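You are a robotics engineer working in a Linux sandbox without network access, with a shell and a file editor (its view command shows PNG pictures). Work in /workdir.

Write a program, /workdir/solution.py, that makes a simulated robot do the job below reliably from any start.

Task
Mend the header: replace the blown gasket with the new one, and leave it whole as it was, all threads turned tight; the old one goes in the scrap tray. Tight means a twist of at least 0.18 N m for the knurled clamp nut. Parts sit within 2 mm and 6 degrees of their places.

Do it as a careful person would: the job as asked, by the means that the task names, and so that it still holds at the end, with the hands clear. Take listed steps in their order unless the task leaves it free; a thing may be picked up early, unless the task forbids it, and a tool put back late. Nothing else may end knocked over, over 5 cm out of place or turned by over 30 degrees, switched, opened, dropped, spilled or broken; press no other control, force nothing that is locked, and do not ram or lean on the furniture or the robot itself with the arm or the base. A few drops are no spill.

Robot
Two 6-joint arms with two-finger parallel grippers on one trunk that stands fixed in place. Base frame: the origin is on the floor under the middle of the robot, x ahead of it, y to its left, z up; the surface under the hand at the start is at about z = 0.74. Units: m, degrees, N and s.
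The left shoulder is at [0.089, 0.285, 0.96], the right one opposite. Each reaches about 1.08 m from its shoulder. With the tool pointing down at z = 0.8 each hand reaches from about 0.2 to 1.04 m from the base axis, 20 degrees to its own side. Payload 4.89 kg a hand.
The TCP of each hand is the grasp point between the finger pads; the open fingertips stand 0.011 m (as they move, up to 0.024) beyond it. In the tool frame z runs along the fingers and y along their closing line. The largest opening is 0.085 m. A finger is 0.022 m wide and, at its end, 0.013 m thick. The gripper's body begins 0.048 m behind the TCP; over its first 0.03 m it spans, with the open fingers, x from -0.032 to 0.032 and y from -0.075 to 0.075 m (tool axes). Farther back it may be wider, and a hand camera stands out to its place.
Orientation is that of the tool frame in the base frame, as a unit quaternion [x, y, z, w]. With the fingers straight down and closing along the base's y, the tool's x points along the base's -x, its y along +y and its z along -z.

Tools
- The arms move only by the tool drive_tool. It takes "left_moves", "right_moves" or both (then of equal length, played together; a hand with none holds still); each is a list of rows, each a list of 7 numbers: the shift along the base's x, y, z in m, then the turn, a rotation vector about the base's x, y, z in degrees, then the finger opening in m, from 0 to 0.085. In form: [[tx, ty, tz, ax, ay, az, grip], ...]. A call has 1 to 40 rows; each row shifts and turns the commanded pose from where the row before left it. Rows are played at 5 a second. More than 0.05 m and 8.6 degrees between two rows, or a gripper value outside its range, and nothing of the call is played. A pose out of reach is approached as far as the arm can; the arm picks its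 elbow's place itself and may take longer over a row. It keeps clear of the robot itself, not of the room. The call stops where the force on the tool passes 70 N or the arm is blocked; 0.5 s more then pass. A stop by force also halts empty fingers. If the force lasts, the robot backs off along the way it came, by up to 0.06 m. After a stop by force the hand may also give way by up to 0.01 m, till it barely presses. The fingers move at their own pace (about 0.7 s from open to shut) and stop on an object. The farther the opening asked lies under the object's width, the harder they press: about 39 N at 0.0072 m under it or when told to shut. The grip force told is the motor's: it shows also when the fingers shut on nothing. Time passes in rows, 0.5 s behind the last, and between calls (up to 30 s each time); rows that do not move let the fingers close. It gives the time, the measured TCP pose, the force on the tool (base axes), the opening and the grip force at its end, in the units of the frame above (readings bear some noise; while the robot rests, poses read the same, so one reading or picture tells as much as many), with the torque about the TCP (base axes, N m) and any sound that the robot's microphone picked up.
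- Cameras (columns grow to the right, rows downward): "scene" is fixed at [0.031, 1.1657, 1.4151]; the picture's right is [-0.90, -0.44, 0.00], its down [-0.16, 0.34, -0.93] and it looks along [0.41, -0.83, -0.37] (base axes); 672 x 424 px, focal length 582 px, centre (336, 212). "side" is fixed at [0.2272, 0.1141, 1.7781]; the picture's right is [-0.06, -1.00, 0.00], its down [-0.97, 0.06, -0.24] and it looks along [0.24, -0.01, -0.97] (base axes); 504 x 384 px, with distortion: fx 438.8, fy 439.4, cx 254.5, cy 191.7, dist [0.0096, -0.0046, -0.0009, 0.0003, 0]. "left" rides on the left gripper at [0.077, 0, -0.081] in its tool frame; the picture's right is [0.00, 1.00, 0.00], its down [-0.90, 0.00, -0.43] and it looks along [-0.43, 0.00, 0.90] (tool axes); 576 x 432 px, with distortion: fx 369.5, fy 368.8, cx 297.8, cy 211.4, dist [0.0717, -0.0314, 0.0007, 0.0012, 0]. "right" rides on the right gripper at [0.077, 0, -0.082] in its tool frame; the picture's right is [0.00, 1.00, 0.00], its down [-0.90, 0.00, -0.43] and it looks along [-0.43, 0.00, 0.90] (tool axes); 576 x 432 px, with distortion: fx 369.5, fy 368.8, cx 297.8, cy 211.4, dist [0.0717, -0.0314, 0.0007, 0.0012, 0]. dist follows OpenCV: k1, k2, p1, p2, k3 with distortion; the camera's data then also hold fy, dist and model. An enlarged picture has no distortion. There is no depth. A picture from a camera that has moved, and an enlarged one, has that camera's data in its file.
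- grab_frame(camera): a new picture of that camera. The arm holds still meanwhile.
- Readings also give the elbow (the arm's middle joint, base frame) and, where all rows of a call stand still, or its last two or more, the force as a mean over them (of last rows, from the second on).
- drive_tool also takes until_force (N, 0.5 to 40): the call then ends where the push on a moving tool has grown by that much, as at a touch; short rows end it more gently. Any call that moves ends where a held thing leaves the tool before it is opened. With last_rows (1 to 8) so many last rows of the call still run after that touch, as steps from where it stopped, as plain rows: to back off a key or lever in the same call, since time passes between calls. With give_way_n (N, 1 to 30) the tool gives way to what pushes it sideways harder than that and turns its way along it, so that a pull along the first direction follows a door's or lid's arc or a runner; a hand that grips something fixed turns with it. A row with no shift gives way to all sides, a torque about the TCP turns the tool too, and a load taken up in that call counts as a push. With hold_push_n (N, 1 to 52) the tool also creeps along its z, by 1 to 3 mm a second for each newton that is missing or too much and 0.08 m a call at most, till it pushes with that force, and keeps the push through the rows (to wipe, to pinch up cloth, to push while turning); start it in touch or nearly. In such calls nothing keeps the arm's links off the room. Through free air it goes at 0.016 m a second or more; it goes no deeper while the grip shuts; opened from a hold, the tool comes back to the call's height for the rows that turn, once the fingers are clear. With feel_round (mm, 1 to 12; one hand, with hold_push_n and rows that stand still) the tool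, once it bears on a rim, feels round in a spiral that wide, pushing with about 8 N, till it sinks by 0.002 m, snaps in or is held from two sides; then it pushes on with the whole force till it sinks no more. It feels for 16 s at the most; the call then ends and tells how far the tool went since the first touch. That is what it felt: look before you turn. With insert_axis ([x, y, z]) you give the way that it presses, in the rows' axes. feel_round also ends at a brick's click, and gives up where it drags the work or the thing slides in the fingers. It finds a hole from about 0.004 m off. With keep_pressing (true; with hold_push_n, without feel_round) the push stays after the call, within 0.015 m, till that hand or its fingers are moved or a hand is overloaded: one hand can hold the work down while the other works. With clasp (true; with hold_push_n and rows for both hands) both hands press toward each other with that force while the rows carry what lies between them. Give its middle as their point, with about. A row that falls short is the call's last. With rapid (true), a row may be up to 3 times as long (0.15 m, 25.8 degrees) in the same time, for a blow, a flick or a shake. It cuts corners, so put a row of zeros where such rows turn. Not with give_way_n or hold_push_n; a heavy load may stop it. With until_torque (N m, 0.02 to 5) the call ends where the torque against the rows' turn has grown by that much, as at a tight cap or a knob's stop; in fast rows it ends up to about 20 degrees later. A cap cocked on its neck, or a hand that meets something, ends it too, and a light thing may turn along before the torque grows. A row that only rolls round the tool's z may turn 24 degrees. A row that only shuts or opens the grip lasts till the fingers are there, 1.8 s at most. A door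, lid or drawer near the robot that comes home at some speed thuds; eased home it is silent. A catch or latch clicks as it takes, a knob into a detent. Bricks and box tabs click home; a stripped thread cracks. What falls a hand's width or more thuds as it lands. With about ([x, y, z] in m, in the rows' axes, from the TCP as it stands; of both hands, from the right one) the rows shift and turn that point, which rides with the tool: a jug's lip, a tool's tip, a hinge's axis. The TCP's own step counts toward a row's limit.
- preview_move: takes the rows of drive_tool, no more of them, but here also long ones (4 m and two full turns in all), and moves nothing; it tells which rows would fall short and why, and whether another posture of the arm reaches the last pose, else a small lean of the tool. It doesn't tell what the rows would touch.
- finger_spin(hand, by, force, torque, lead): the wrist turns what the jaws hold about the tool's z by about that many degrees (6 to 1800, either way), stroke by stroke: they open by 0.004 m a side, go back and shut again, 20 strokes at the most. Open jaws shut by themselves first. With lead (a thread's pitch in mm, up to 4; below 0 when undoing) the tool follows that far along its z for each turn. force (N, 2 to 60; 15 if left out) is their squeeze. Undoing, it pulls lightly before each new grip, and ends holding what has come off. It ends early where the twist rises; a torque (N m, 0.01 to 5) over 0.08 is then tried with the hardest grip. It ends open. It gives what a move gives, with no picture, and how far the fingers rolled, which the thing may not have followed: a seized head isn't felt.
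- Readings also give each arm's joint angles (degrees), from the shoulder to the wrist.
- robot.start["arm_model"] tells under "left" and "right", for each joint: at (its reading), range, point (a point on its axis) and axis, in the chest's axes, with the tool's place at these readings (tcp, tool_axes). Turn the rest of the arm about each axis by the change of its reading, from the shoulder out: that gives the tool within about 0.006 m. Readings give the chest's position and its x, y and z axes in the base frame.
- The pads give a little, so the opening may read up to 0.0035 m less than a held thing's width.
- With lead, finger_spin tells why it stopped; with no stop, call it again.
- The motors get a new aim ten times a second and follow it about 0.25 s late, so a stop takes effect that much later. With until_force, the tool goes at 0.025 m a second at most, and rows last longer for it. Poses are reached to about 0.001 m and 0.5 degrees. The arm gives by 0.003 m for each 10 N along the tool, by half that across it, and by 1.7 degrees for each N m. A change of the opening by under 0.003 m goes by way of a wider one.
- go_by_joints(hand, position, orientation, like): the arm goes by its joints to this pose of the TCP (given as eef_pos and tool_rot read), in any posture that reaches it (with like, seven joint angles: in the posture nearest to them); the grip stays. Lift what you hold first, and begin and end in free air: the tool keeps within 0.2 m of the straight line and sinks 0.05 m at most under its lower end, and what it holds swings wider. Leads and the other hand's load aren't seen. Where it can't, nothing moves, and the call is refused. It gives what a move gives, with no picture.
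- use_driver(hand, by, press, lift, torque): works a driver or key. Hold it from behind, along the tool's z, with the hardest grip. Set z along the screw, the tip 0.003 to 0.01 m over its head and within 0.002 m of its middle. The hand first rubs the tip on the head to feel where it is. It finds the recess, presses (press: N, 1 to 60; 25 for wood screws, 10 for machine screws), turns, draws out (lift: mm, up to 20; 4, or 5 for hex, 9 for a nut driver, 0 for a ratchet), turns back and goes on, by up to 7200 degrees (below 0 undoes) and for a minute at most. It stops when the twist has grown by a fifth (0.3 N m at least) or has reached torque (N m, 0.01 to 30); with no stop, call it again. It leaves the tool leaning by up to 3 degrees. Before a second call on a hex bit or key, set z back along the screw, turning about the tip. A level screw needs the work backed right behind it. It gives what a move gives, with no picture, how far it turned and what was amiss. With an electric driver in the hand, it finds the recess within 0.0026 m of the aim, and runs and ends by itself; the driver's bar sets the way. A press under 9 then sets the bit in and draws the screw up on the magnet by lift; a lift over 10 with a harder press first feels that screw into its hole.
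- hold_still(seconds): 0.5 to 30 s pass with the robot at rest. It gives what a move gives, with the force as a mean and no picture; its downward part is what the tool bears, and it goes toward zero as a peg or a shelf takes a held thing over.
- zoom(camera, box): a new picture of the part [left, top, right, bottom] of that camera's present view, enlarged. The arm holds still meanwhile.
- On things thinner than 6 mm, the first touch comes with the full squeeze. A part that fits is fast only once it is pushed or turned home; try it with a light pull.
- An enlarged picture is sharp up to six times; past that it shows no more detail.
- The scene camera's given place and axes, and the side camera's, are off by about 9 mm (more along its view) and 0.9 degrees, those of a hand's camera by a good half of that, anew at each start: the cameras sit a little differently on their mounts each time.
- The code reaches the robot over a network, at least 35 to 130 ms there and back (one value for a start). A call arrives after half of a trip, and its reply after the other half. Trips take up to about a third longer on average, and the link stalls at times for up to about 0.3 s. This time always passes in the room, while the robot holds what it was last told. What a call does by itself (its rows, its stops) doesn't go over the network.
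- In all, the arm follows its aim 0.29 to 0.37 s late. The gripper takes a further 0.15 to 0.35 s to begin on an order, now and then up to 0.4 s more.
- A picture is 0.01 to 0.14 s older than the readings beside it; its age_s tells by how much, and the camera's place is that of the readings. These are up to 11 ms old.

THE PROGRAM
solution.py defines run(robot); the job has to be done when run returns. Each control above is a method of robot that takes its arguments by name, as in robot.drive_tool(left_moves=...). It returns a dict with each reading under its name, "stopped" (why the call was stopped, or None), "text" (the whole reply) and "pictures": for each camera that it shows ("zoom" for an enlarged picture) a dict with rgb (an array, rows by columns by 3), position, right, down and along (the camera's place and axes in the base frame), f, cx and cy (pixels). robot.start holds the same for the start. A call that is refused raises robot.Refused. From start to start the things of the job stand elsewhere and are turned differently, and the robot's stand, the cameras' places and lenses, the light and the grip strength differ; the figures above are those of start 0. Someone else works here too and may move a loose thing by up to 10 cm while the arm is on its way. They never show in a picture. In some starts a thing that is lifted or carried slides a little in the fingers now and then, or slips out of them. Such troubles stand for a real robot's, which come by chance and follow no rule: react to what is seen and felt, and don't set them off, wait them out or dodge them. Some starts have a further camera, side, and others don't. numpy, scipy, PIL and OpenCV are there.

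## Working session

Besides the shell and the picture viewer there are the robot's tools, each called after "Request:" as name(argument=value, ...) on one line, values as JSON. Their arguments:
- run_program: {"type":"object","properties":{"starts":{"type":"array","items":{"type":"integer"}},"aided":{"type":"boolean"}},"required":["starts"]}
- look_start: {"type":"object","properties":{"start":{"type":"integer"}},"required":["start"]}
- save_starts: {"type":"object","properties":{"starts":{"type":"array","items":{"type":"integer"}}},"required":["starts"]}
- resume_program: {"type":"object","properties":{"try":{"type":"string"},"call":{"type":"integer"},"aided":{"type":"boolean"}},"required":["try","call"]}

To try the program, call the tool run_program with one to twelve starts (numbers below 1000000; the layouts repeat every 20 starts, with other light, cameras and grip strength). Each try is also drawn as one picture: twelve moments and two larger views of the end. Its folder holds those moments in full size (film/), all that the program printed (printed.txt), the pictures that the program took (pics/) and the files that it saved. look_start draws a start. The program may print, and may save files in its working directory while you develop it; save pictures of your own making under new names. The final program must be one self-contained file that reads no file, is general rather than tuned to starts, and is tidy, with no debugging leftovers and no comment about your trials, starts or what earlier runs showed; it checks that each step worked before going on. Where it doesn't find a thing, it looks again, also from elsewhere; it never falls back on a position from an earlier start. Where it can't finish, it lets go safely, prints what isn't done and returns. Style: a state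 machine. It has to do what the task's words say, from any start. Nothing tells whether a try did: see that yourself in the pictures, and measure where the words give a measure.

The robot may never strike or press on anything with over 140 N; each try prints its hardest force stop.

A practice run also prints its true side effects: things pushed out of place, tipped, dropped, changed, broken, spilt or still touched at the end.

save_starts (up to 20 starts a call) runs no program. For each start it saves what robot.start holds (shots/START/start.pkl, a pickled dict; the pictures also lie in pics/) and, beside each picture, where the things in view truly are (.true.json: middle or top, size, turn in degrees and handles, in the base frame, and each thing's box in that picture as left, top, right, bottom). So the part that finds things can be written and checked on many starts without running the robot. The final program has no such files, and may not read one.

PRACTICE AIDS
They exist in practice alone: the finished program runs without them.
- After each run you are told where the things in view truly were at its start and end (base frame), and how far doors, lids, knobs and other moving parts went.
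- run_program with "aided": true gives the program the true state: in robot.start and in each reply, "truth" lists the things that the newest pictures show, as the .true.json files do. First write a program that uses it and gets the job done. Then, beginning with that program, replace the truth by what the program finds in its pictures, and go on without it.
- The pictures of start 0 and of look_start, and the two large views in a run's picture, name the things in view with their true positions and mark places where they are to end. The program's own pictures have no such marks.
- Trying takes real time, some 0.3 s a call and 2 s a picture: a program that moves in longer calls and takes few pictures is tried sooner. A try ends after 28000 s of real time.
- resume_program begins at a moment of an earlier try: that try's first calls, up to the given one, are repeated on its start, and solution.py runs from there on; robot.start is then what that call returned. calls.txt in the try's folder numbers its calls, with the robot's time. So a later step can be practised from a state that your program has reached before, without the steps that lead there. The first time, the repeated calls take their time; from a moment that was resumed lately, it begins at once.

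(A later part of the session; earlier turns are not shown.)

View /workdir/pics/m.png

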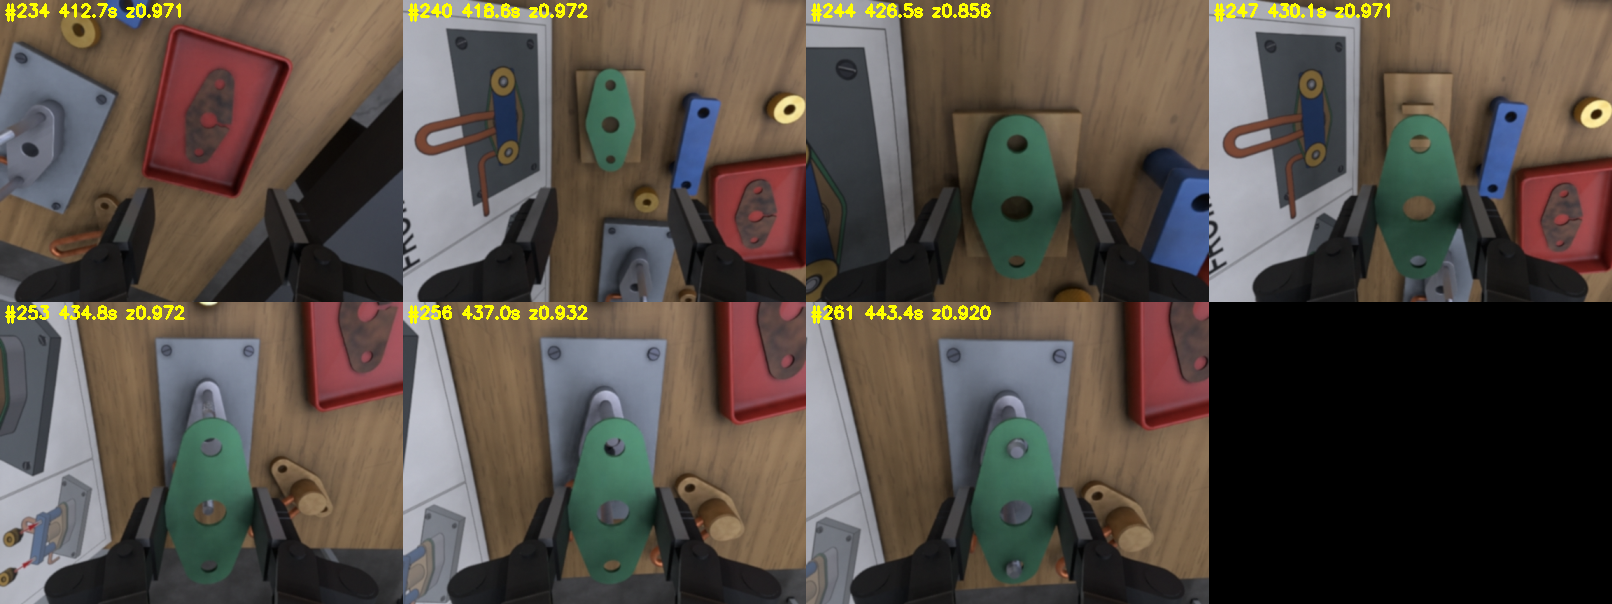

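Request:
run_program(starts=[124,125,126,127,128,129,130,131,132,133,134,135])

```text
start 124: the program ran to its end; ended at 787 s after 491 calls; force stops 0; side effects: none; picture: runs/056_start124/film.png
truly, at the start (base frame, m): new gasket middle [0.633, -0.143, 0.759], turned -93.0 degrees; header casting middle [0.656, 0.075, 0.788], turned -90.0 degrees; clamp yoke middle [0.627, 0.075, 0.798], turned -90.0 degrees; knurled clamp nut middle [0.627, 0.11, 0.823], turned -90.0 degrees; knurled clamp nut middle [0.627, 0.04, 0.823], turned -90.0 degrees; blown gasket middle [0.627, 0.075, 0.771], turned -90.0 degrees; scrap tray top [0.502, -0.038, 0.744], turned 85.0 degrees; valve spring middle [0.463, -0.26, 0.759], turned -90.0 degrees; gasket rest middle [0.633, -0.143, 0.749], turned -93.0 degrees; whistle lever middle [0.533, -0.309, 0.764], turned -90.0 degrees; scrap tray middle [0.502, -0.038, 0.751], turned 85.0 degrees; steel ball middle [0.463, -0.31, 0.761], turned -90.0 degrees; valve plunger middle [0.463, -0.365, 0.763], turned -90.0 degrees; acorn nut middle [0.539, -0.413, 0.763], turned -90.0 degrees; wet header leaflet middle [0.837, 0.009, 0.873], turned -90.0 degrees; pivot pin middle [0.46, -0.42, 0.761], turned -90.0 degrees
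truly, at the end (base frame, m): new gasket middle [0.627, 0.074, 0.771], turned -90.0 degrees; header casting middle [0.656, 0.074, 0.788], turned -90.0 degrees; clamp yoke middle [0.627, 0.074, 0.798], turned -90.0 degrees; knurled clamp nut middle [0.627, 0.11, 0.823], turned 27.0 degrees; knurled clamp nut middle [0.627, 0.04, 0.823], turned 55.0 degrees; blown gasket middle [0.503, -0.037, 0.745], turned -95.0 degrees; scrap tray top [0.502, -0.038, 0.744], turned 85.0 degrees; scrap tray middle [0.502, -0.038, 0.751], turned 85.0 degrees; wet header leaflet middle [0.837, 0.009, 0.873], turned -90.0 degrees; gasket rest middle [0.633, -0.143, 0.749], turned -93.0 degrees; whistle bell middle [0.533, -0.535, 0.773], turned -90.0 degrees; valve bonnet middle [0.463, -0.485, 0.768], turned -90.0 degrees; spacer sleeve middle [0.533, -0.47, 0.771], turned -90.0 degrees; copper washer middle [0.463, -0.55, 0.759], turned -90.0 degrees; pivot pin middle [0.46, -0.42, 0.761], turned -90.0 degrees; valve plunger middle [0.463, -0.365, 0.763], turned -90.0 degrees
The header is mended.

start 125: the program ran to its end; ended at 883 s after 513 calls; force stops 0; side effects: none; picture: runs/056_start125/film.png
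truly, at the start (base frame, m): new gasket middle [0.6, -0.084, 0.759], turned -107.0 degrees; header casting middle [0.656, 0.075, 0.788], turned -90.0 degrees; clamp yoke middle [0.627, 0.075, 0.798], turned -90.0 degrees; knurled clamp nut middle [0.627, 0.11, 0.823], turned -90.0 degrees; knurled clamp nut middle [0.627, 0.04, 0.823], turned -90.0 degrees; blown gasket middle [0.627, 0.075, 0.771], turned -90.0 degrees; scrap tray top [0.464, -0.028, 0.744], turned -86.0 degrees; gasket rest middle [0.6, -0.084, 0.749], turned -107.0 degrees; valve spring middle [0.463, -0.26, 0.759], turned -90.0 degrees; scrap tray middle [0.464, -0.028, 0.751], turned -86.0 degrees; whistle lever middle [0.533, -0.309, 0.764], turned -90.0 degrees; steel ball middle [0.463, -0.31, 0.761], turned -90.0 degrees; valve plunger middle [0.463, -0.365, 0.763], turned -90.0 degrees; wet header leaflet middle [0.822, 0.002, 0.873], turned -91.0 degrees; acorn nut middle [0.539, -0.413, 0.763], turned -90.0 degrees; pivot pin middle [0.46, -0.42, 0.761], turned -90.0 degrees
truly, at the end (base frame, m): new gasket middle [0.627, 0.076, 0.771], turned -90.0 degrees; header casting middle [0.656, 0.074, 0.788], turned -90.0 degrees; clamp yoke middle [0.627, 0.075, 0.798], turned -90.0 degrees; knurled clamp nut middle [0.627, 0.11, 0.823], turned 26.0 degrees; knurled clamp nut middle [0.627, 0.04, 0.823], turned -70.0 degrees; blown gasket middle [0.463, -0.026, 0.745], turned -86.0 degrees; scrap tray top [0.464, -0.028, 0.744], turned -86.0 degrees; scrap tray middle [0.464, -0.028, 0.751], turned -86.0 degrees; gasket rest middle [0.6, -0.084, 0.749], turned -107.0 degrees; wet header leaflet middle [0.822, 0.002, 0.873], turned -91.0 degrees; whistle bell middle [0.533, -0.535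, 0.773], turned -90.0 degrees; valve bonnet middle [0.463, -0.485, 0.768], turned -90.0 degrees; spacer sleeve middle [0.533, -0.47, 0.771], turned -90.0 degrees; copper washer middle [0.463, -0.55, 0.759], turned -90.0 degrees; pivot pin middle [0.46, -0.42, 0.761], turned -90.0 degrees; valve plunger middle [0.463, -0.365, 0.763], turned -90.0 degrees
The yoke has left the fingers; looking for it.
The header is mended.

start 126: the program ran to its end; ended at 1015 s after 591 calls; force stops 0; side effects: none; picture: runs/056_start126/film.png
truly, at the start (base frame, m): new gasket middle [0.562, -0.013, 0.759], turned -97.0 degrees; header casting middle [0.606, 0.175, 0.788], turned -90.0 degrees; clamp yoke middle [0.577, 0.175, 0.798], turned -90.0 degrees; knurled clamp nut middle [0.577, 0.21, 0.823], turned -90.0 degrees; knurled clamp nut middle [0.577, 0.14, 0.823], turned -90.0 degrees; blown gasket middle [0.577, 0.175, 0.771], turned -90.0 degrees; scrap tray top [0.458, 0.053, 0.744], turned -91.0 degrees; whistle lever middle [0.483, -0.209, 0.764], turned -90.0 degrees; gasket rest middle [0.562, -0.013, 0.749], turned -97.0 degrees; valve spring middle [0.413, -0.16, 0.759], turned -90.0 degrees; steel ball middle [0.413, -0.21, 0.761], turned -90.0 degrees; valve plunger middle [0.413, -0.265, 0.763], turned -90.0 degrees; acorn nut middle [0.489, -0.313, 0.763], turned -90.0 degrees; scrap tray middle [0.458, 0.053, 0.751], turned -91.0 degrees; pivot pin middle [0.41, -0.32, 0.761], turned -90.0 degrees; spacer sleeve middle [0.483, -0.37, 0.771], turned -90.0 degrees
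truly, at the end (base frame, m): new gasket middle [0.578, 0.176, 0.771], turned -90.0 degrees; header casting middle [0.606, 0.175, 0.788], turned -90.0 degrees; clamp yoke middle [0.577, 0.175, 0.798], turned -90.0 degrees; knurled clamp nut middle [0.577, 0.21, 0.823], turned 28.0 degrees; knurled clamp nut middle [0.577, 0.14, 0.823], turned -10.0 degrees; blown gasket middle [0.459, 0.051, 0.745], turned -91.0 degrees; scrap tray top [0.458, 0.053, 0.744], turned -91.0 degrees; scrap tray middle [0.458, 0.053, 0.751], turned -91.0 degrees; wet header leaflet middle [0.778, 0.103, 0.873], turned -90.0 degrees; gasket rest middle [0.562, -0.013, 0.749], turned -97.0 degrees; whistle bell middle [0.483, -0.435, 0.773], turned -90.0 degrees; copper washer middle [0.413, -0.45, 0.759], turned -90.0 degrees; valve bonnet middle [0.413, -0.385, 0.768], turned -90.0 degrees; spacer sleeve middle [0.483, -0.37, 0.771], turned -90.0 degrees; pivot pin middle [0.41, -0.32, 0.761], turned -90.0 degrees; whistle parts board middle [0.449, -0.335, 0.753], turned -90.0 degrees
The yoke has left the fingers; looking for it.
The header is mended.

start 127: the program ran to its end; ended at 866 s after 451 calls; force stops 0; side effects: none; picture: runs/056_start127/film.png
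truly, at the start (base frame, m): new gasket middle [0.536, -0.179, 0.759], turned -98.0 degrees; header casting middle [0.556, 0.025, 0.788], turned -90.0 degrees; clamp yoke middle [0.527, 0.025, 0.798], turned -90.0 degrees; knurled clamp nut middle [0.527, 0.06, 0.823], turned -90.0 degrees; knurled clamp nut middle [0.527, -0.01, 0.823], turned -90.0 degrees; blown gasket middle [0.527, 0.025, 0.771], turned -90.0 degrees; scrap tray top [0.393, -0.168, 0.744], turned -72.0 degrees; wet header leaflet middle [0.731, -0.045, 0.873], turned -90.0 degrees; whistle leaflet middle [0.731, -0.485, 0.873], turned -90.0 degrees; gasket rest middle [0.536, -0.179, 0.749], turned -98.0 degrees; whistle lever middle [0.433, -0.359, 0.764], turned -90.0 degrees; scrap tray middle [0.393, -0.168, 0.751], turned -72.0 degrees; valve spring middle [0.363, -0.31, 0.759], turned -90.0 degrees; acorn nut middle [0.439, -0.463, 0.763], turned -90.0 degrees; steel ball middle [0.363, -0.36, 0.761], turned -90.0 degrees
truly, at the end (base frame, m): new gasket middle [0.527, 0.024, 0.771], turned -90.0 degrees; header casting middle [0.556, 0.026, 0.788], turned -90.0 degrees; clamp yoke middle [0.527, 0.026, 0.798], turned -90.0 degrees; knurled clamp nut middle [0.527, 0.06, 0.823], turned 61.0 degrees; knurled clamp nut middle [0.527, -0.01, 0.823], turned 56.0 degrees; blown gasket middle [0.394, -0.168, 0.745], turned -72.0 degrees; scrap tray top [0.393, -0.168, 0.744], turned -72.0 degrees; wet header leaflet middle [0.731, -0.045, 0.873], turned -90.0 degrees; gasket rest middle [0.536, -0.179, 0.749], turned -98.0 degrees; scrap tray middle [0.393, -0.168, 0.751], turned -72.0 degrees; spacer sleeve middle [0.433, -0.52, 0.771], turned -90.0 degrees; whistle bell middle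 [0.433, -0.585, 0.773], turned -90.0 degrees; acorn nut middle [0.439, -0.463, 0.763], turned -90.0 degrees; valve bonnet middle [0.363, -0.535, 0.768], turned -90.0 degrees; valve plunger middle [0.363, -0.415, 0.763], turned -90.0 degrees; pivot pin middle [0.36, -0.47, 0.761], turned -90.0 degrees
The header is mended.

start 128: the program ran to its end; ended at 813 s after 453 calls; force stops 0; side effects: none; picture: runs/056_start128/film.png
truly, at the start (base frame, m): new gasket middle [0.566, -0.106, 0.759], turned -99.0 degrees; header casting middle [0.556, 0.075, 0.788], turned -90.0 degrees; clamp yoke middle [0.527, 0.075, 0.798], turned -90.0 degrees; knurled clamp nut middle [0.527, 0.11, 0.823], turned -90.0 degrees; knurled clamp nut middle [0.527, 0.04, 0.823], turned -90.0 degrees; blown gasket middle [0.527, 0.075, 0.771], turned -90.0 degrees; scrap tray top [0.417, -0.077, 0.744], turned -81.0 degrees; whistle leaflet middle [0.731, -0.435, 0.873], turned -90.0 degrees; whistle lever middle [0.433, -0.309, 0.764], turned -90.0 degrees; gasket rest middle [0.566, -0.106, 0.749], turned -99.0 degrees; wet header leaflet middle [0.731, 0.005, 0.873], turned -90.0 degrees; valve spring middle [0.363, -0.26, 0.759], turned -90.0 degrees; acorn nut middle [0.439, -0.413, 0.763], turned -90.0 degrees; steel ball middle [0.363, -0.31, 0.761], turned -90.0 degrees; valve plunger middle [0.363, -0.365, 0.763], turned -90.0 degrees; scrap tray middle [0.417, -0.077, 0.751], turned -81.0 degrees
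truly, at the end (base frame, m): new gasket middle [0.527, 0.075, 0.771], turned -90.0 degrees; header casting middle [0.556, 0.076, 0.788], turned -90.0 degrees; clamp yoke middle [0.527, 0.076, 0.798], turned -90.0 degrees; knurled clamp nut middle [0.527, 0.11, 0.823], turned 31.0 degrees; knurled clamp nut middle [0.527, 0.04, 0.823], turned -61.0 degrees; blown gasket middle [0.417, -0.074, 0.745], turned -81.0 degrees; scrap tray top [0.417, -0.077, 0.744], turned -81.0 degrees; scrap tray middle [0.417, -0.077, 0.751], turned -81.0 degrees; wet header leaflet middle [0.731, 0.005, 0.873], turned -90.0 degrees; gasket rest middle [0.566, -0.106, 0.749], turned -99.0 degrees; whistle bell middle [0.433, -0.535, 0.773], turned -90.0 degrees; spacer sleeve middle [0.433, -0.47, 0.771], turned -90.0 degrees; valve bonnet middle [0.363, -0.485, 0.768], turned -90.0 degrees; acorn nut middle [0.439, -0.413, 0.763], turned -90.0 degrees; copper washer middle [0.363, -0.55, 0.759], turned -90.0 degrees; pivot pin middle [0.36, -0.42, 0.761], turned -90.0 degrees
The header is mended.

start 129: the program ran to its end; ended at 824 s after 527 calls; force stops 0; side effects: none; picture: runs/056_start129/film.png
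truly, at the start (base frame, m): new gasket middle [0.398, -0.135, 0.759], turned -84.0 degrees; header casting middle [0.456, 0.075, 0.788], turned -90.0 degrees; clamp yoke middle [0.427, 0.075, 0.798], turned -90.0 degrees; knurled clamp nut middle [0.427, 0.11, 0.823], turned -90.0 degrees; knurled clamp nut middle [0.427, 0.04, 0.823], turned -90.0 degrees; blown gasket middle [0.427, 0.075, 0.771], turned -90.0 degrees; scrap tray top [0.285, -0.011, 0.744], turned -85.0 degrees; wet header leaflet middle [0.631, 0.005, 0.873], turned -90.0 degrees; whistle leaflet middle [0.631, -0.435, 0.873], turned -90.0 degrees; gasket rest middle [0.398, -0.135, 0.749], turned -84.0 degrees; whistle lever middle [0.333, -0.309, 0.764], turned -90.0 degrees
truly, at the end (base frame, m): new gasket middle [0.428, 0.074, 0.771], turned -90.0 degrees; header casting middle [0.457, 0.076, 0.788], turned -90.0 degrees; clamp yoke middle [0.427, 0.076, 0.798], turned -90.0 degrees; knurled clamp nut middle [0.427, 0.11, 0.823], turned 52.0 degrees; knurled clamp nut middle [0.427, 0.04, 0.823], turned -59.0 degrees; blown gasket middle [0.288, -0.01, 0.745], turned -85.0 degrees; scrap tray top [0.285, -0.011, 0.744], turned -85.0 degrees; scrap tray middle [0.285, -0.011, 0.751], turned -85.0 degrees; wet header leaflet middle [0.631, 0.005, 0.873], turned -90.0 degrees; gasket rest middle [0.398, -0.135, 0.749], turned -84.0 degrees; whistle leaflet middle [0.631, -0.435, 0.873], turned -90.0 degrees; whistle bell middle [0.333, -0.535, 0.773], turned -90.0 degrees; spacer sleeve middle [0.333, -0.47, 0.771], turned -90.0 degrees; acorn nut middle [0.339, -0.413, 0.763], turned -90.0 degrees; whistle parts board middle [0.299, -0.435, 0.753], turned -90.0 degrees; whistle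 lever middle [0.333, -0.309, 0.764], turned -90.0 degrees
The header is mended.

start 130: the program ran to its end; ended at 859 s after 511 calls; force stops 0; side effects: none; picture: runs/056_start130/film.png
truly, at the start (base frame, m): new gasket middle [0.51, 0.022, 0.759], turned -104.0 degrees; header casting middle [0.556, 0.175, 0.788], turned -90.0 degrees; clamp yoke middle [0.527, 0.175, 0.798], turned -90.0 degrees; knurled clamp nut middle [0.527, 0.21, 0.823], turned -90.0 degrees; knurled clamp nut middle [0.527, 0.14, 0.823], turned -90.0 degrees; blown gasket middle [0.527, 0.175, 0.771], turned -90.0 degrees; scrap tray top [0.376, 0.004, 0.744], turned -86.0 degrees; wet header leaflet middle [0.732, 0.103, 0.873], turned -91.0 degrees; gasket rest middle [0.51, 0.022, 0.749], turned -104.0 degrees; whistle lever middle [0.433, -0.209, 0.764], turned -90.0 degrees; scrap tray middle [0.376, 0.004, 0.751], turned -86.0 degrees; valve spring middle [0.363, -0.16, 0.759], turned -90.0 degrees; steel ball middle [0.363, -0.21, 0.761], turned -90.0 degrees; whistle leaflet middle [0.731, -0.335, 0.873], turned -90.0 degrees; valve plunger middle [0.363, -0.265, 0.763], turned -90.0 degrees; acorn nut middle [0.439, -0.313, 0.763], turned -90.0 degrees
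truly, at the end (base frame, m): new gasket middle [0.527, 0.176, 0.771], turned -90.0 degrees; header casting middle [0.555, 0.175, 0.788], turned -90.0 degrees; clamp yoke middle [0.528, 0.175, 0.798], turned -90.0 degrees; knurled clamp nut middle [0.527, 0.21, 0.823], turned 27.0 degrees; knurled clamp nut middle [0.527, 0.14, 0.823], turned 38.0 degrees; blown gasket middle [0.376, 0.005, 0.745], turned -87.0 degrees; scrap tray top [0.376, 0.004, 0.744], turned -86.0 degrees; gasket rest middle [0.51, 0.022, 0.749], turned -104.0 degrees; wet header leaflet middle [0.732, 0.103, 0.873], turned -91.0 degrees; scrap tray middle [0.376, 0.004, 0.751], turned -86.0 degrees; whistle bell middle [0.433, -0.435, 0.773], turned -90.0 degrees; spacer sleeve middle [0.433, -0.37, 0.771], turned -90.0 degrees; copper washer middle [0.363, -0.45, 0.759], turned -90.0 degrees; valve bonnet middle [0.363, -0.385, 0.768], turned -90.0 degrees; acorn nut middle [0.439, -0.313, 0.763], turned -90.0 degrees; whistle parts board middle [0.399, -0.335, 0.753], turned -90.0 degrees
The header is mended.

start 131: the program ran to its end; ended at 895 s after 472 calls; force stops 0; side effects: none; picture: runs/056_start131/film.png
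truly, at the start (base frame, m): new gasket middle [0.449, -0.091, 0.759], turned -95.0 degrees; header casting middle [0.456, 0.075, 0.788], turned -90.0 degrees; clamp yoke middle [0.427, 0.075, 0.798], turned -90.0 degrees; knurled clamp nut middle [0.427, 0.11, 0.823], turned -90.0 degrees; knurled clamp nut middle [0.427, 0.04, 0.823], turned -90.0 degrees; blown gasket middle [0.427, 0.075, 0.771], turned -90.0 degrees; scrap tray top [0.29, -0.123, 0.744], turned -55.0 degrees; whistle leaflet middle [0.631, -0.435, 0.873], turned -90.0 degrees; wet header leaflet middle [0.631, 0.005, 0.873], turned -90.0 degrees; gasket rest middle [0.449, -0.091, 0.749], turned -95.0 degrees; whistle lever middle [0.333, -0.309, 0.764], turned -90.0 degrees; acorn nut middle [0.339, -0.413, 0.763], turned -90.0 degrees
truly, at the end (base frame, m): new gasket middle [0.426, 0.075, 0.771], turned -90.0 degrees; header casting middle [0.456, 0.075, 0.788], turned -90.0 degrees; clamp yoke middle [0.427, 0.076, 0.798], turned -90.0 degrees; knurled clamp nut middle [0.427, 0.11, 0.823], turned 57.0 degrees; knurled clamp nut middle [0.427, 0.04, 0.823], turned 58.0 degrees; blown gasket middle [0.293, -0.124, 0.745], turned 120.0 degrees; scrap tray top [0.29, -0.123, 0.744], turned -55.0 degrees; gasket rest middle [0.449, -0.091, 0.749], turned -95.0 degrees; wet header leaflet middle [0.631, 0.005, 0.873], turned -90.0 degrees; scrap tray middle [0.29, -0.123, 0.751], turned -55.0 degrees; whistle leaflet middle [0.631, -0.435, 0.873], turned -90.0 degrees; whistle bell middle [0.333, -0.535, 0.773], turned -90.0 degrees; spacer sleeve middle [0.333, -0.47, 0.771], turned -90.0 degrees; acorn nut middle [0.339, -0.413, 0.763], turned -90.0 degrees; whistle parts board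 middle [0.299, -0.435, 0.753], turned -90.0 degrees; valve plunger middle [0.263, -0.365, 0.763], turned -90.0 degrees
The first nut has left the fingers; looking for it.
The header is mended.

start 132: the program ran to its end; ended at 873 s after 502 calls; force stops 0; side effects: none; picture: runs/056_start132/film.png
truly, at the start (base frame, m): new gasket middle [0.9, -0.069, 0.759], turned -74.0 degrees; header casting middle [0.906, 0.125, 0.788], turned -90.0 degrees; clamp yoke middle [0.877, 0.125, 0.798], turned -90.0 degrees; knurled clamp nut middle [0.877, 0.16, 0.823], turned -90.0 degrees; knurled clamp nut middle [0.877, 0.09, 0.823], turned -90.0 degrees; blown gasket middle [0.877, 0.125, 0.771], turned -90.0 degrees; scrap tray top [0.735, 0.013, 0.744], turned -109.0 degrees; valve spring middle [0.713, -0.21, 0.759], turned -90.0 degrees; steel ball middle [0.713, -0.26, 0.761], turned -90.0 degrees; valve plunger middle [0.713, -0.315, 0.763], turned -90.0 degrees; whistle lever middle [0.783, -0.259, 0.764], turned -90.0 degrees; pivot pin middle [0.71, -0.37, 0.761], turned -90.0 degrees; scrap tray middle [0.735, 0.013, 0.751], turned -109.0 degrees; valve bonnet middle [0.713, -0.435, 0.768], turned -90.0 degrees; whistle parts board middle [0.749, -0.385, 0.753], turned -90.0 degrees
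truly, at the end (base frame, m): new gasket middle [0.878, 0.125, 0.771], turned -90.0 degrees; header casting middle [0.906, 0.125, 0.788], turned -90.0 degrees; clamp yoke middle [0.877, 0.125, 0.798], turned -90.0 degrees; knurled clamp nut middle [0.877, 0.16, 0.823], turned 21.0 degrees; knurled clamp nut middle [0.877, 0.09, 0.823], turned -7.0 degrees; blown gasket middle [0.736, 0.014, 0.745], turned -109.0 degrees; scrap tray top [0.735, 0.013, 0.744], turned -109.0 degrees; scrap tray middle [0.735, 0.013, 0.751], turned -109.0 degrees; wet header leaflet middle [1.081, 0.055, 0.873], turned -90.0 degrees; gasket rest middle [0.9, -0.069, 0.749], turned -74.0 degrees; valve spring middle [0.713, -0.21, 0.759], turned -90.0 degrees; valve bonnet middle [0.713, -0.435, 0.768], turned -90.0 degrees; copper washer middle [0.713, -0.5, 0.759], turned -90.0 degrees; whistle lever middle [0.783, -0.259, 0.764], turned -90.0 degrees; pivot pin middle [0.71, -0.37, 0.761], turned -90.0 degrees
The header is mended.

start 133: the program ran to its end; ended at 966 s after 447 calls; force stops 0; side effects: none; picture: runs/056_start133/film.png
truly, at the start (base frame, m): new gasket middle [0.465, -0.073, 0.759], turned -74.0 degrees; header casting middle [0.456, 0.075, 0.788], turned -90.0 degrees; clamp yoke middle [0.427, 0.075, 0.798], turned -90.0 degrees; knurled clamp nut middle [0.427, 0.11, 0.823], turned -90.0 degrees; knurled clamp nut middle [0.427, 0.04, 0.823], turned -90.0 degrees; blown gasket middle [0.427, 0.075, 0.771], turned -90.0 degrees; scrap tray top [0.326, -0.123, 0.744], turned -86.0 degrees; wet header leaflet middle [0.633, 0.005, 0.873], turned -89.0 degrees; whistle leaflet middle [0.631, -0.435, 0.873], turned -90.0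 degrees; gasket rest middle [0.465, -0.073, 0.749], turned -74.0 degrees
truly, at the end (base frame, m): new gasket middle [0.427, 0.075, 0.771], turned -90.0 degrees; header casting middle [0.456, 0.075, 0.788], turned -90.0 degrees; clamp yoke middle [0.426, 0.075, 0.798], turned -90.0 degrees; knurled clamp nut middle [0.427, 0.11, 0.823], turned 47.0 degrees; knurled clamp nut middle [0.427, 0.04, 0.823], turned 56.0 degrees; blown gasket middle [0.325, -0.122, 0.745], turned -86.0 degrees; scrap tray top [0.326, -0.123, 0.744], turned -86.0 degrees; gasket rest middle [0.465, -0.073, 0.749], turned -74.0 degrees; wet header leaflet middle [0.633, 0.005, 0.873], turned -89.0 degrees; scrap tray middle [0.326, -0.123, 0.751], turned -86.0 degrees; whistle leaflet middle [0.631, -0.435, 0.873], turned -90.0 degrees; whistle bell middle [0.333, -0.535, 0.773], turned -90.0 degrees; spacer sleeve middle [0.333, -0.47, 0.771], turned -90.0 degrees; acorn nut middle [0.339, -0.413, 0.763], turned -90.0 degrees; whistle parts board middle [0.299, -0.435, 0.753], turned -90.0 degrees; pivot pin middle [0.26, -0.42, 0.761], turned -90.0 degrees
The header is mended.

start 134: the program ran to its end; ended at 853 s after 490 calls; force stops 0; side effects: none; picture: runs/056_start134/film.png
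truly, at the start (base frame, m): new gasket middle [0.505, -0.076, 0.759], turned -86.0 degrees; header casting middle [0.506, 0.125, 0.788], turned -90.0 degrees; clamp yoke middle [0.477, 0.125, 0.798], turned -90.0 degrees; knurled clamp nut middle [0.477, 0.16, 0.823], turned -90.0 degrees; knurled clamp nut middle [0.477, 0.09, 0.823], turned -90.0 degrees; blown gasket middle [0.477, 0.125, 0.771], turned -90.0 degrees; scrap tray top [0.348, 0.022, 0.744], turned -91.0 degrees; gasket rest middle [0.505, -0.076, 0.749], turned -86.0 degrees; wet header leaflet middle [0.67, 0.054, 0.873], turned -91.0 degrees; whistle lever middle [0.383, -0.259, 0.764], turned -90.0 degrees; whistle leaflet middle [0.681, -0.385, 0.873], turned -90.0 degrees; valve spring middle [0.313, -0.21, 0.759], turned -90.0 degrees; scrap tray middle [0.348, 0.022, 0.751], turned -91.0 degrees; steel ball middle [0.313, -0.26, 0.761], turned -90.0 degrees; acorn nut middle [0.389, -0.363, 0.763], turned -90.0 degrees; valve plunger middle [0.313, -0.315, 0.763], turned -90.0 degrees
truly, at the end (base frame, m): new gasket middle [0.477, 0.126, 0.771], turned -90.0 degrees; header casting middle [0.506, 0.125, 0.788], turned -90.0 degrees; clamp yoke middle [0.477, 0.125, 0.798], turned -90.0 degrees; knurled clamp nut middle [0.477, 0.16, 0.823], turned 14.0 degrees; knurled clamp nut middle [0.477, 0.09, 0.823], turned 34.0 degrees; blown gasket middle [0.349, 0.023, 0.745], turned -91.0 degrees; scrap tray top [0.348, 0.021, 0.744], turned -91.0 degrees; scrap tray middle [0.348, 0.021, 0.751], turned -91.0 degrees; wet header leaflet middle [0.67, 0.054, 0.873], turned -91.0 degrees; gasket rest middle [0.505, -0.076, 0.749], turned -86.0 degrees; whistle bell middle [0.383, -0.485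, 0.773], turned -90.0 degrees; spacer sleeve middle [0.383, -0.42, 0.771], turned -90.0 degrees; valve bonnet middle [0.313, -0.435, 0.768], turned -90.0 degrees; copper washer middle [0.313, -0.5, 0.759], turned -90.0 degrees; acorn nut middle [0.389, -0.363, 0.763], turned -90.0 degrees; whistle leaflet middle [0.681, -0.385, 0.873], turned -90.0 degrees
The second nut has left the fingers; looking for it.
The header is mended.

start 135: the program ran to its end; ended at 885 s after 485 calls; force stops 0; side effects: none; picture: runs/056_start135/film.png
truly, at the start (base frame, m): new gasket middle [0.432, -0.13, 0.759], turned -113.0 degrees; header casting middle [0.456, 0.075, 0.788], turned -90.0 degrees; clamp yoke middle [0.427, 0.075, 0.798], turned -90.0 degrees; knurled clamp nut middle [0.427, 0.11, 0.823], turned -90.0 degrees; knurled clamp nut middle [0.427, 0.04, 0.823], turned -90.0 degrees; blown gasket middle [0.427, 0.075, 0.771], turned -90.0 degrees; scrap tray top [0.291, -0.052, 0.744], turned -107.0 degrees; wet header leaflet middle [0.631, 0.005, 0.873], turned -90.0 degrees; gasket rest middle [0.432, -0.13, 0.749], turned -113.0 degrees; whistle leaflet middle [0.631, -0.435, 0.873], turned -90.0 degrees; whistle lever middle [0.333, -0.309, 0.764], turned -90.0 degrees; scrap tray middle [0.291, -0.052, 0.751], turned -107.0 degrees; valve spring middle [0.263, -0.26, 0.759], turned -90.0 degrees
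truly, at the end (base frame, m): new gasket middle [0.427, 0.075, 0.771], turned -90.0 degrees; header casting middle [0.456, 0.076, 0.788], turned -90.0 degrees; clamp yoke middle [0.427, 0.075, 0.798], turned -90.0 degrees; knurled clamp nut middle [0.427, 0.11, 0.823], turned 26.0 degrees; knurled clamp nut middle [0.427, 0.04, 0.823], turned 27.0 degrees; blown gasket middle [0.294, -0.051, 0.745], turned -107.0 degrees; scrap tray top [0.291, -0.052, 0.744], turned -107.0 degrees; scrap tray middle [0.291, -0.052, 0.751], turned -107.0 degrees; wet header leaflet middle [0.631, 0.005, 0.873], turned -90.0 degrees; gasket rest middle [0.432, -0.13, 0.749], turned -113.0 degrees; whistle leaflet middle [0.631, -0.435, 0.873], turned -90.0 degrees; whistle bell middle [0.333, -0.535, 0.773], turned -90.0 degrees; spacer sleeve middle [0.333, -0.47, 0.771], turned -90.0 degrees; acorn nut middle [0.339, -0.413, 0.763], turned -90.0 degrees; valve bonnet middle [0.263, -0.485, 0.768], turned -90.0 degrees; whistle parts board middle [0.299, -0.435, 0.753], turned -90.0 degrees
The header is mended.
```

```bash
cd /workdir; md5sum solution.py runs/055_start112/solution.py runs/056_start135/solution.py; grep -c finger_spin runs/05[56]_*/calls.txt | awk -F: '{print $2}' | sort | uniq -c; cat runs/05[56]_*/printed.txt | sort | uniq -c; grep -n "#" solution.py | grep -iv "^[0-9]*: *# ----" | cut -c1-150; tail -5 solution.py
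```

```text
d0868b206e85497e058910959a703c94  solution.py
d0868b206e85497e058910959a703c94  runs/055_start112/solution.py
d0868b206e85497e058910959a703c94  runs/056_start135/solution.py
     24 3
      1 The first nut has left the fingers; looking for it.
     24 The header is mended.
      1 The new gasket has left the fingers; looking for it.
      1 The second nut has left the fingers; looking for it.
      2 The yoke has left the fingers; looking for it.
169:# Drawn in mm, with the origin in the middle of the underside and x along the line of the studs.
285:PAD = 16 * MM  # how far beyond the TCP the pads take a part
317:# Each colour's shades: log(red / green) and log(blue / green) as against the bench's, and how far they may stray.
358:        self.tint[smooth[..., :2].min(-1) > 0.94] = wood + COLOURS["brass"][0][:2]  # polished brass glares white
601:GIVE = 0.3 * MM  # how far the arm gives for each newton
886:TWISTS = (0.3, 0.3, 0.24)  # asked of a nut till one is reached: weak pads may slip before the higher one
890:TRUNK = 0.155  # nearer than this to the robot's axis, the camera has no room
894:# A pose of the hand, how dear it is, and its use: to "work" with the part, "turn" it up, "shift" it, or only "look".
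1328:        self.held = held.turned(Rot.align_vectors(axis * [1, 0, 1], axis)[0], UP * PAD)  # the pads set it square
1478:        if at_tray:  # it is loose, and may have come along
1497:            return self.put_on  # held by a leg it would topple on the bench; the studs keep it upright
        print(f"Stopped: {trouble}. Not done: {left}.")


def run(robot):
    Job(robot).run()
```

View /workdir/runs/056_start126/film.png

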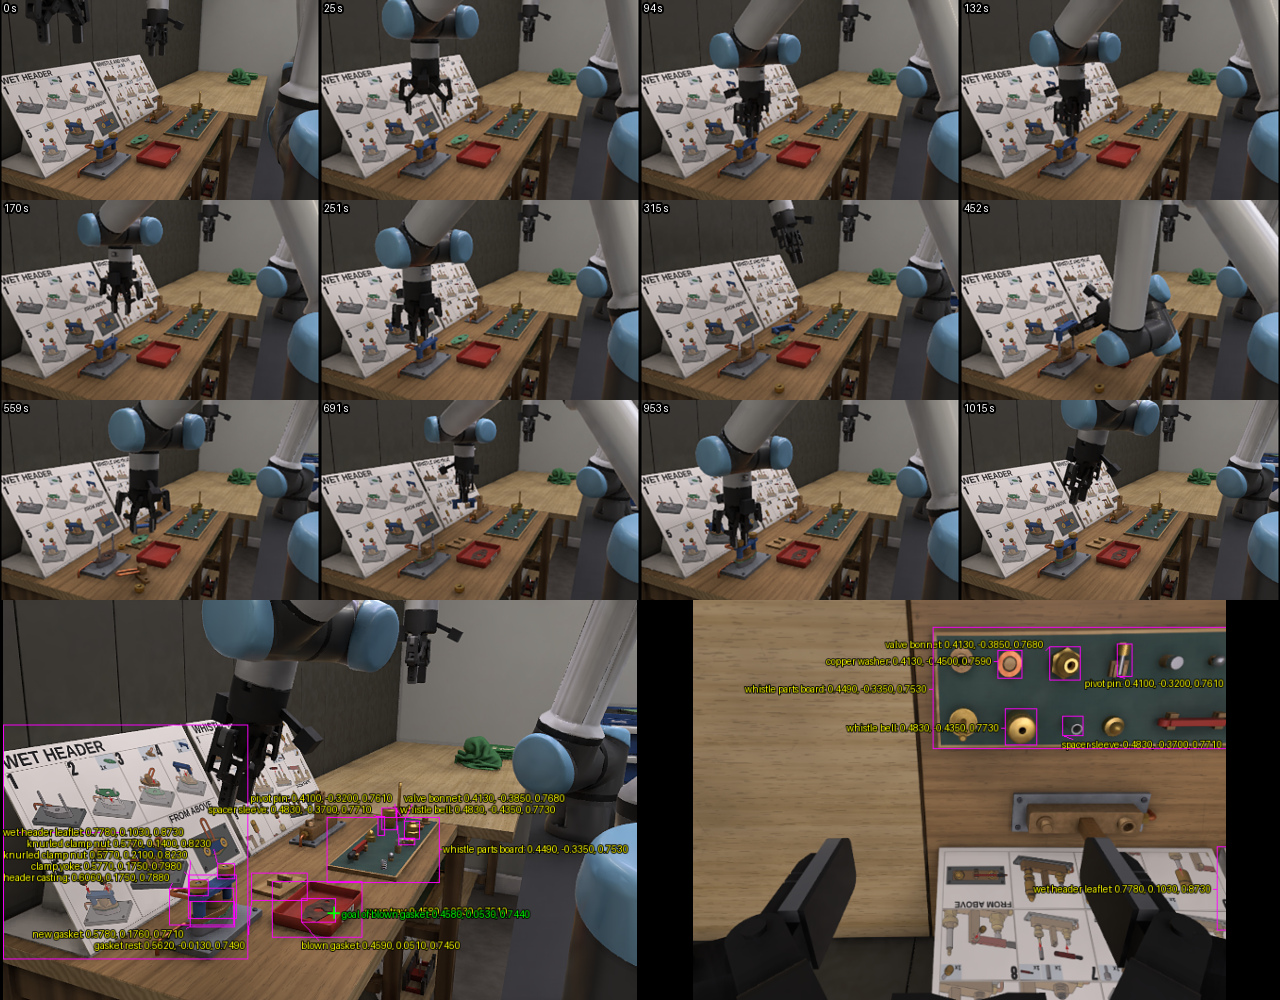

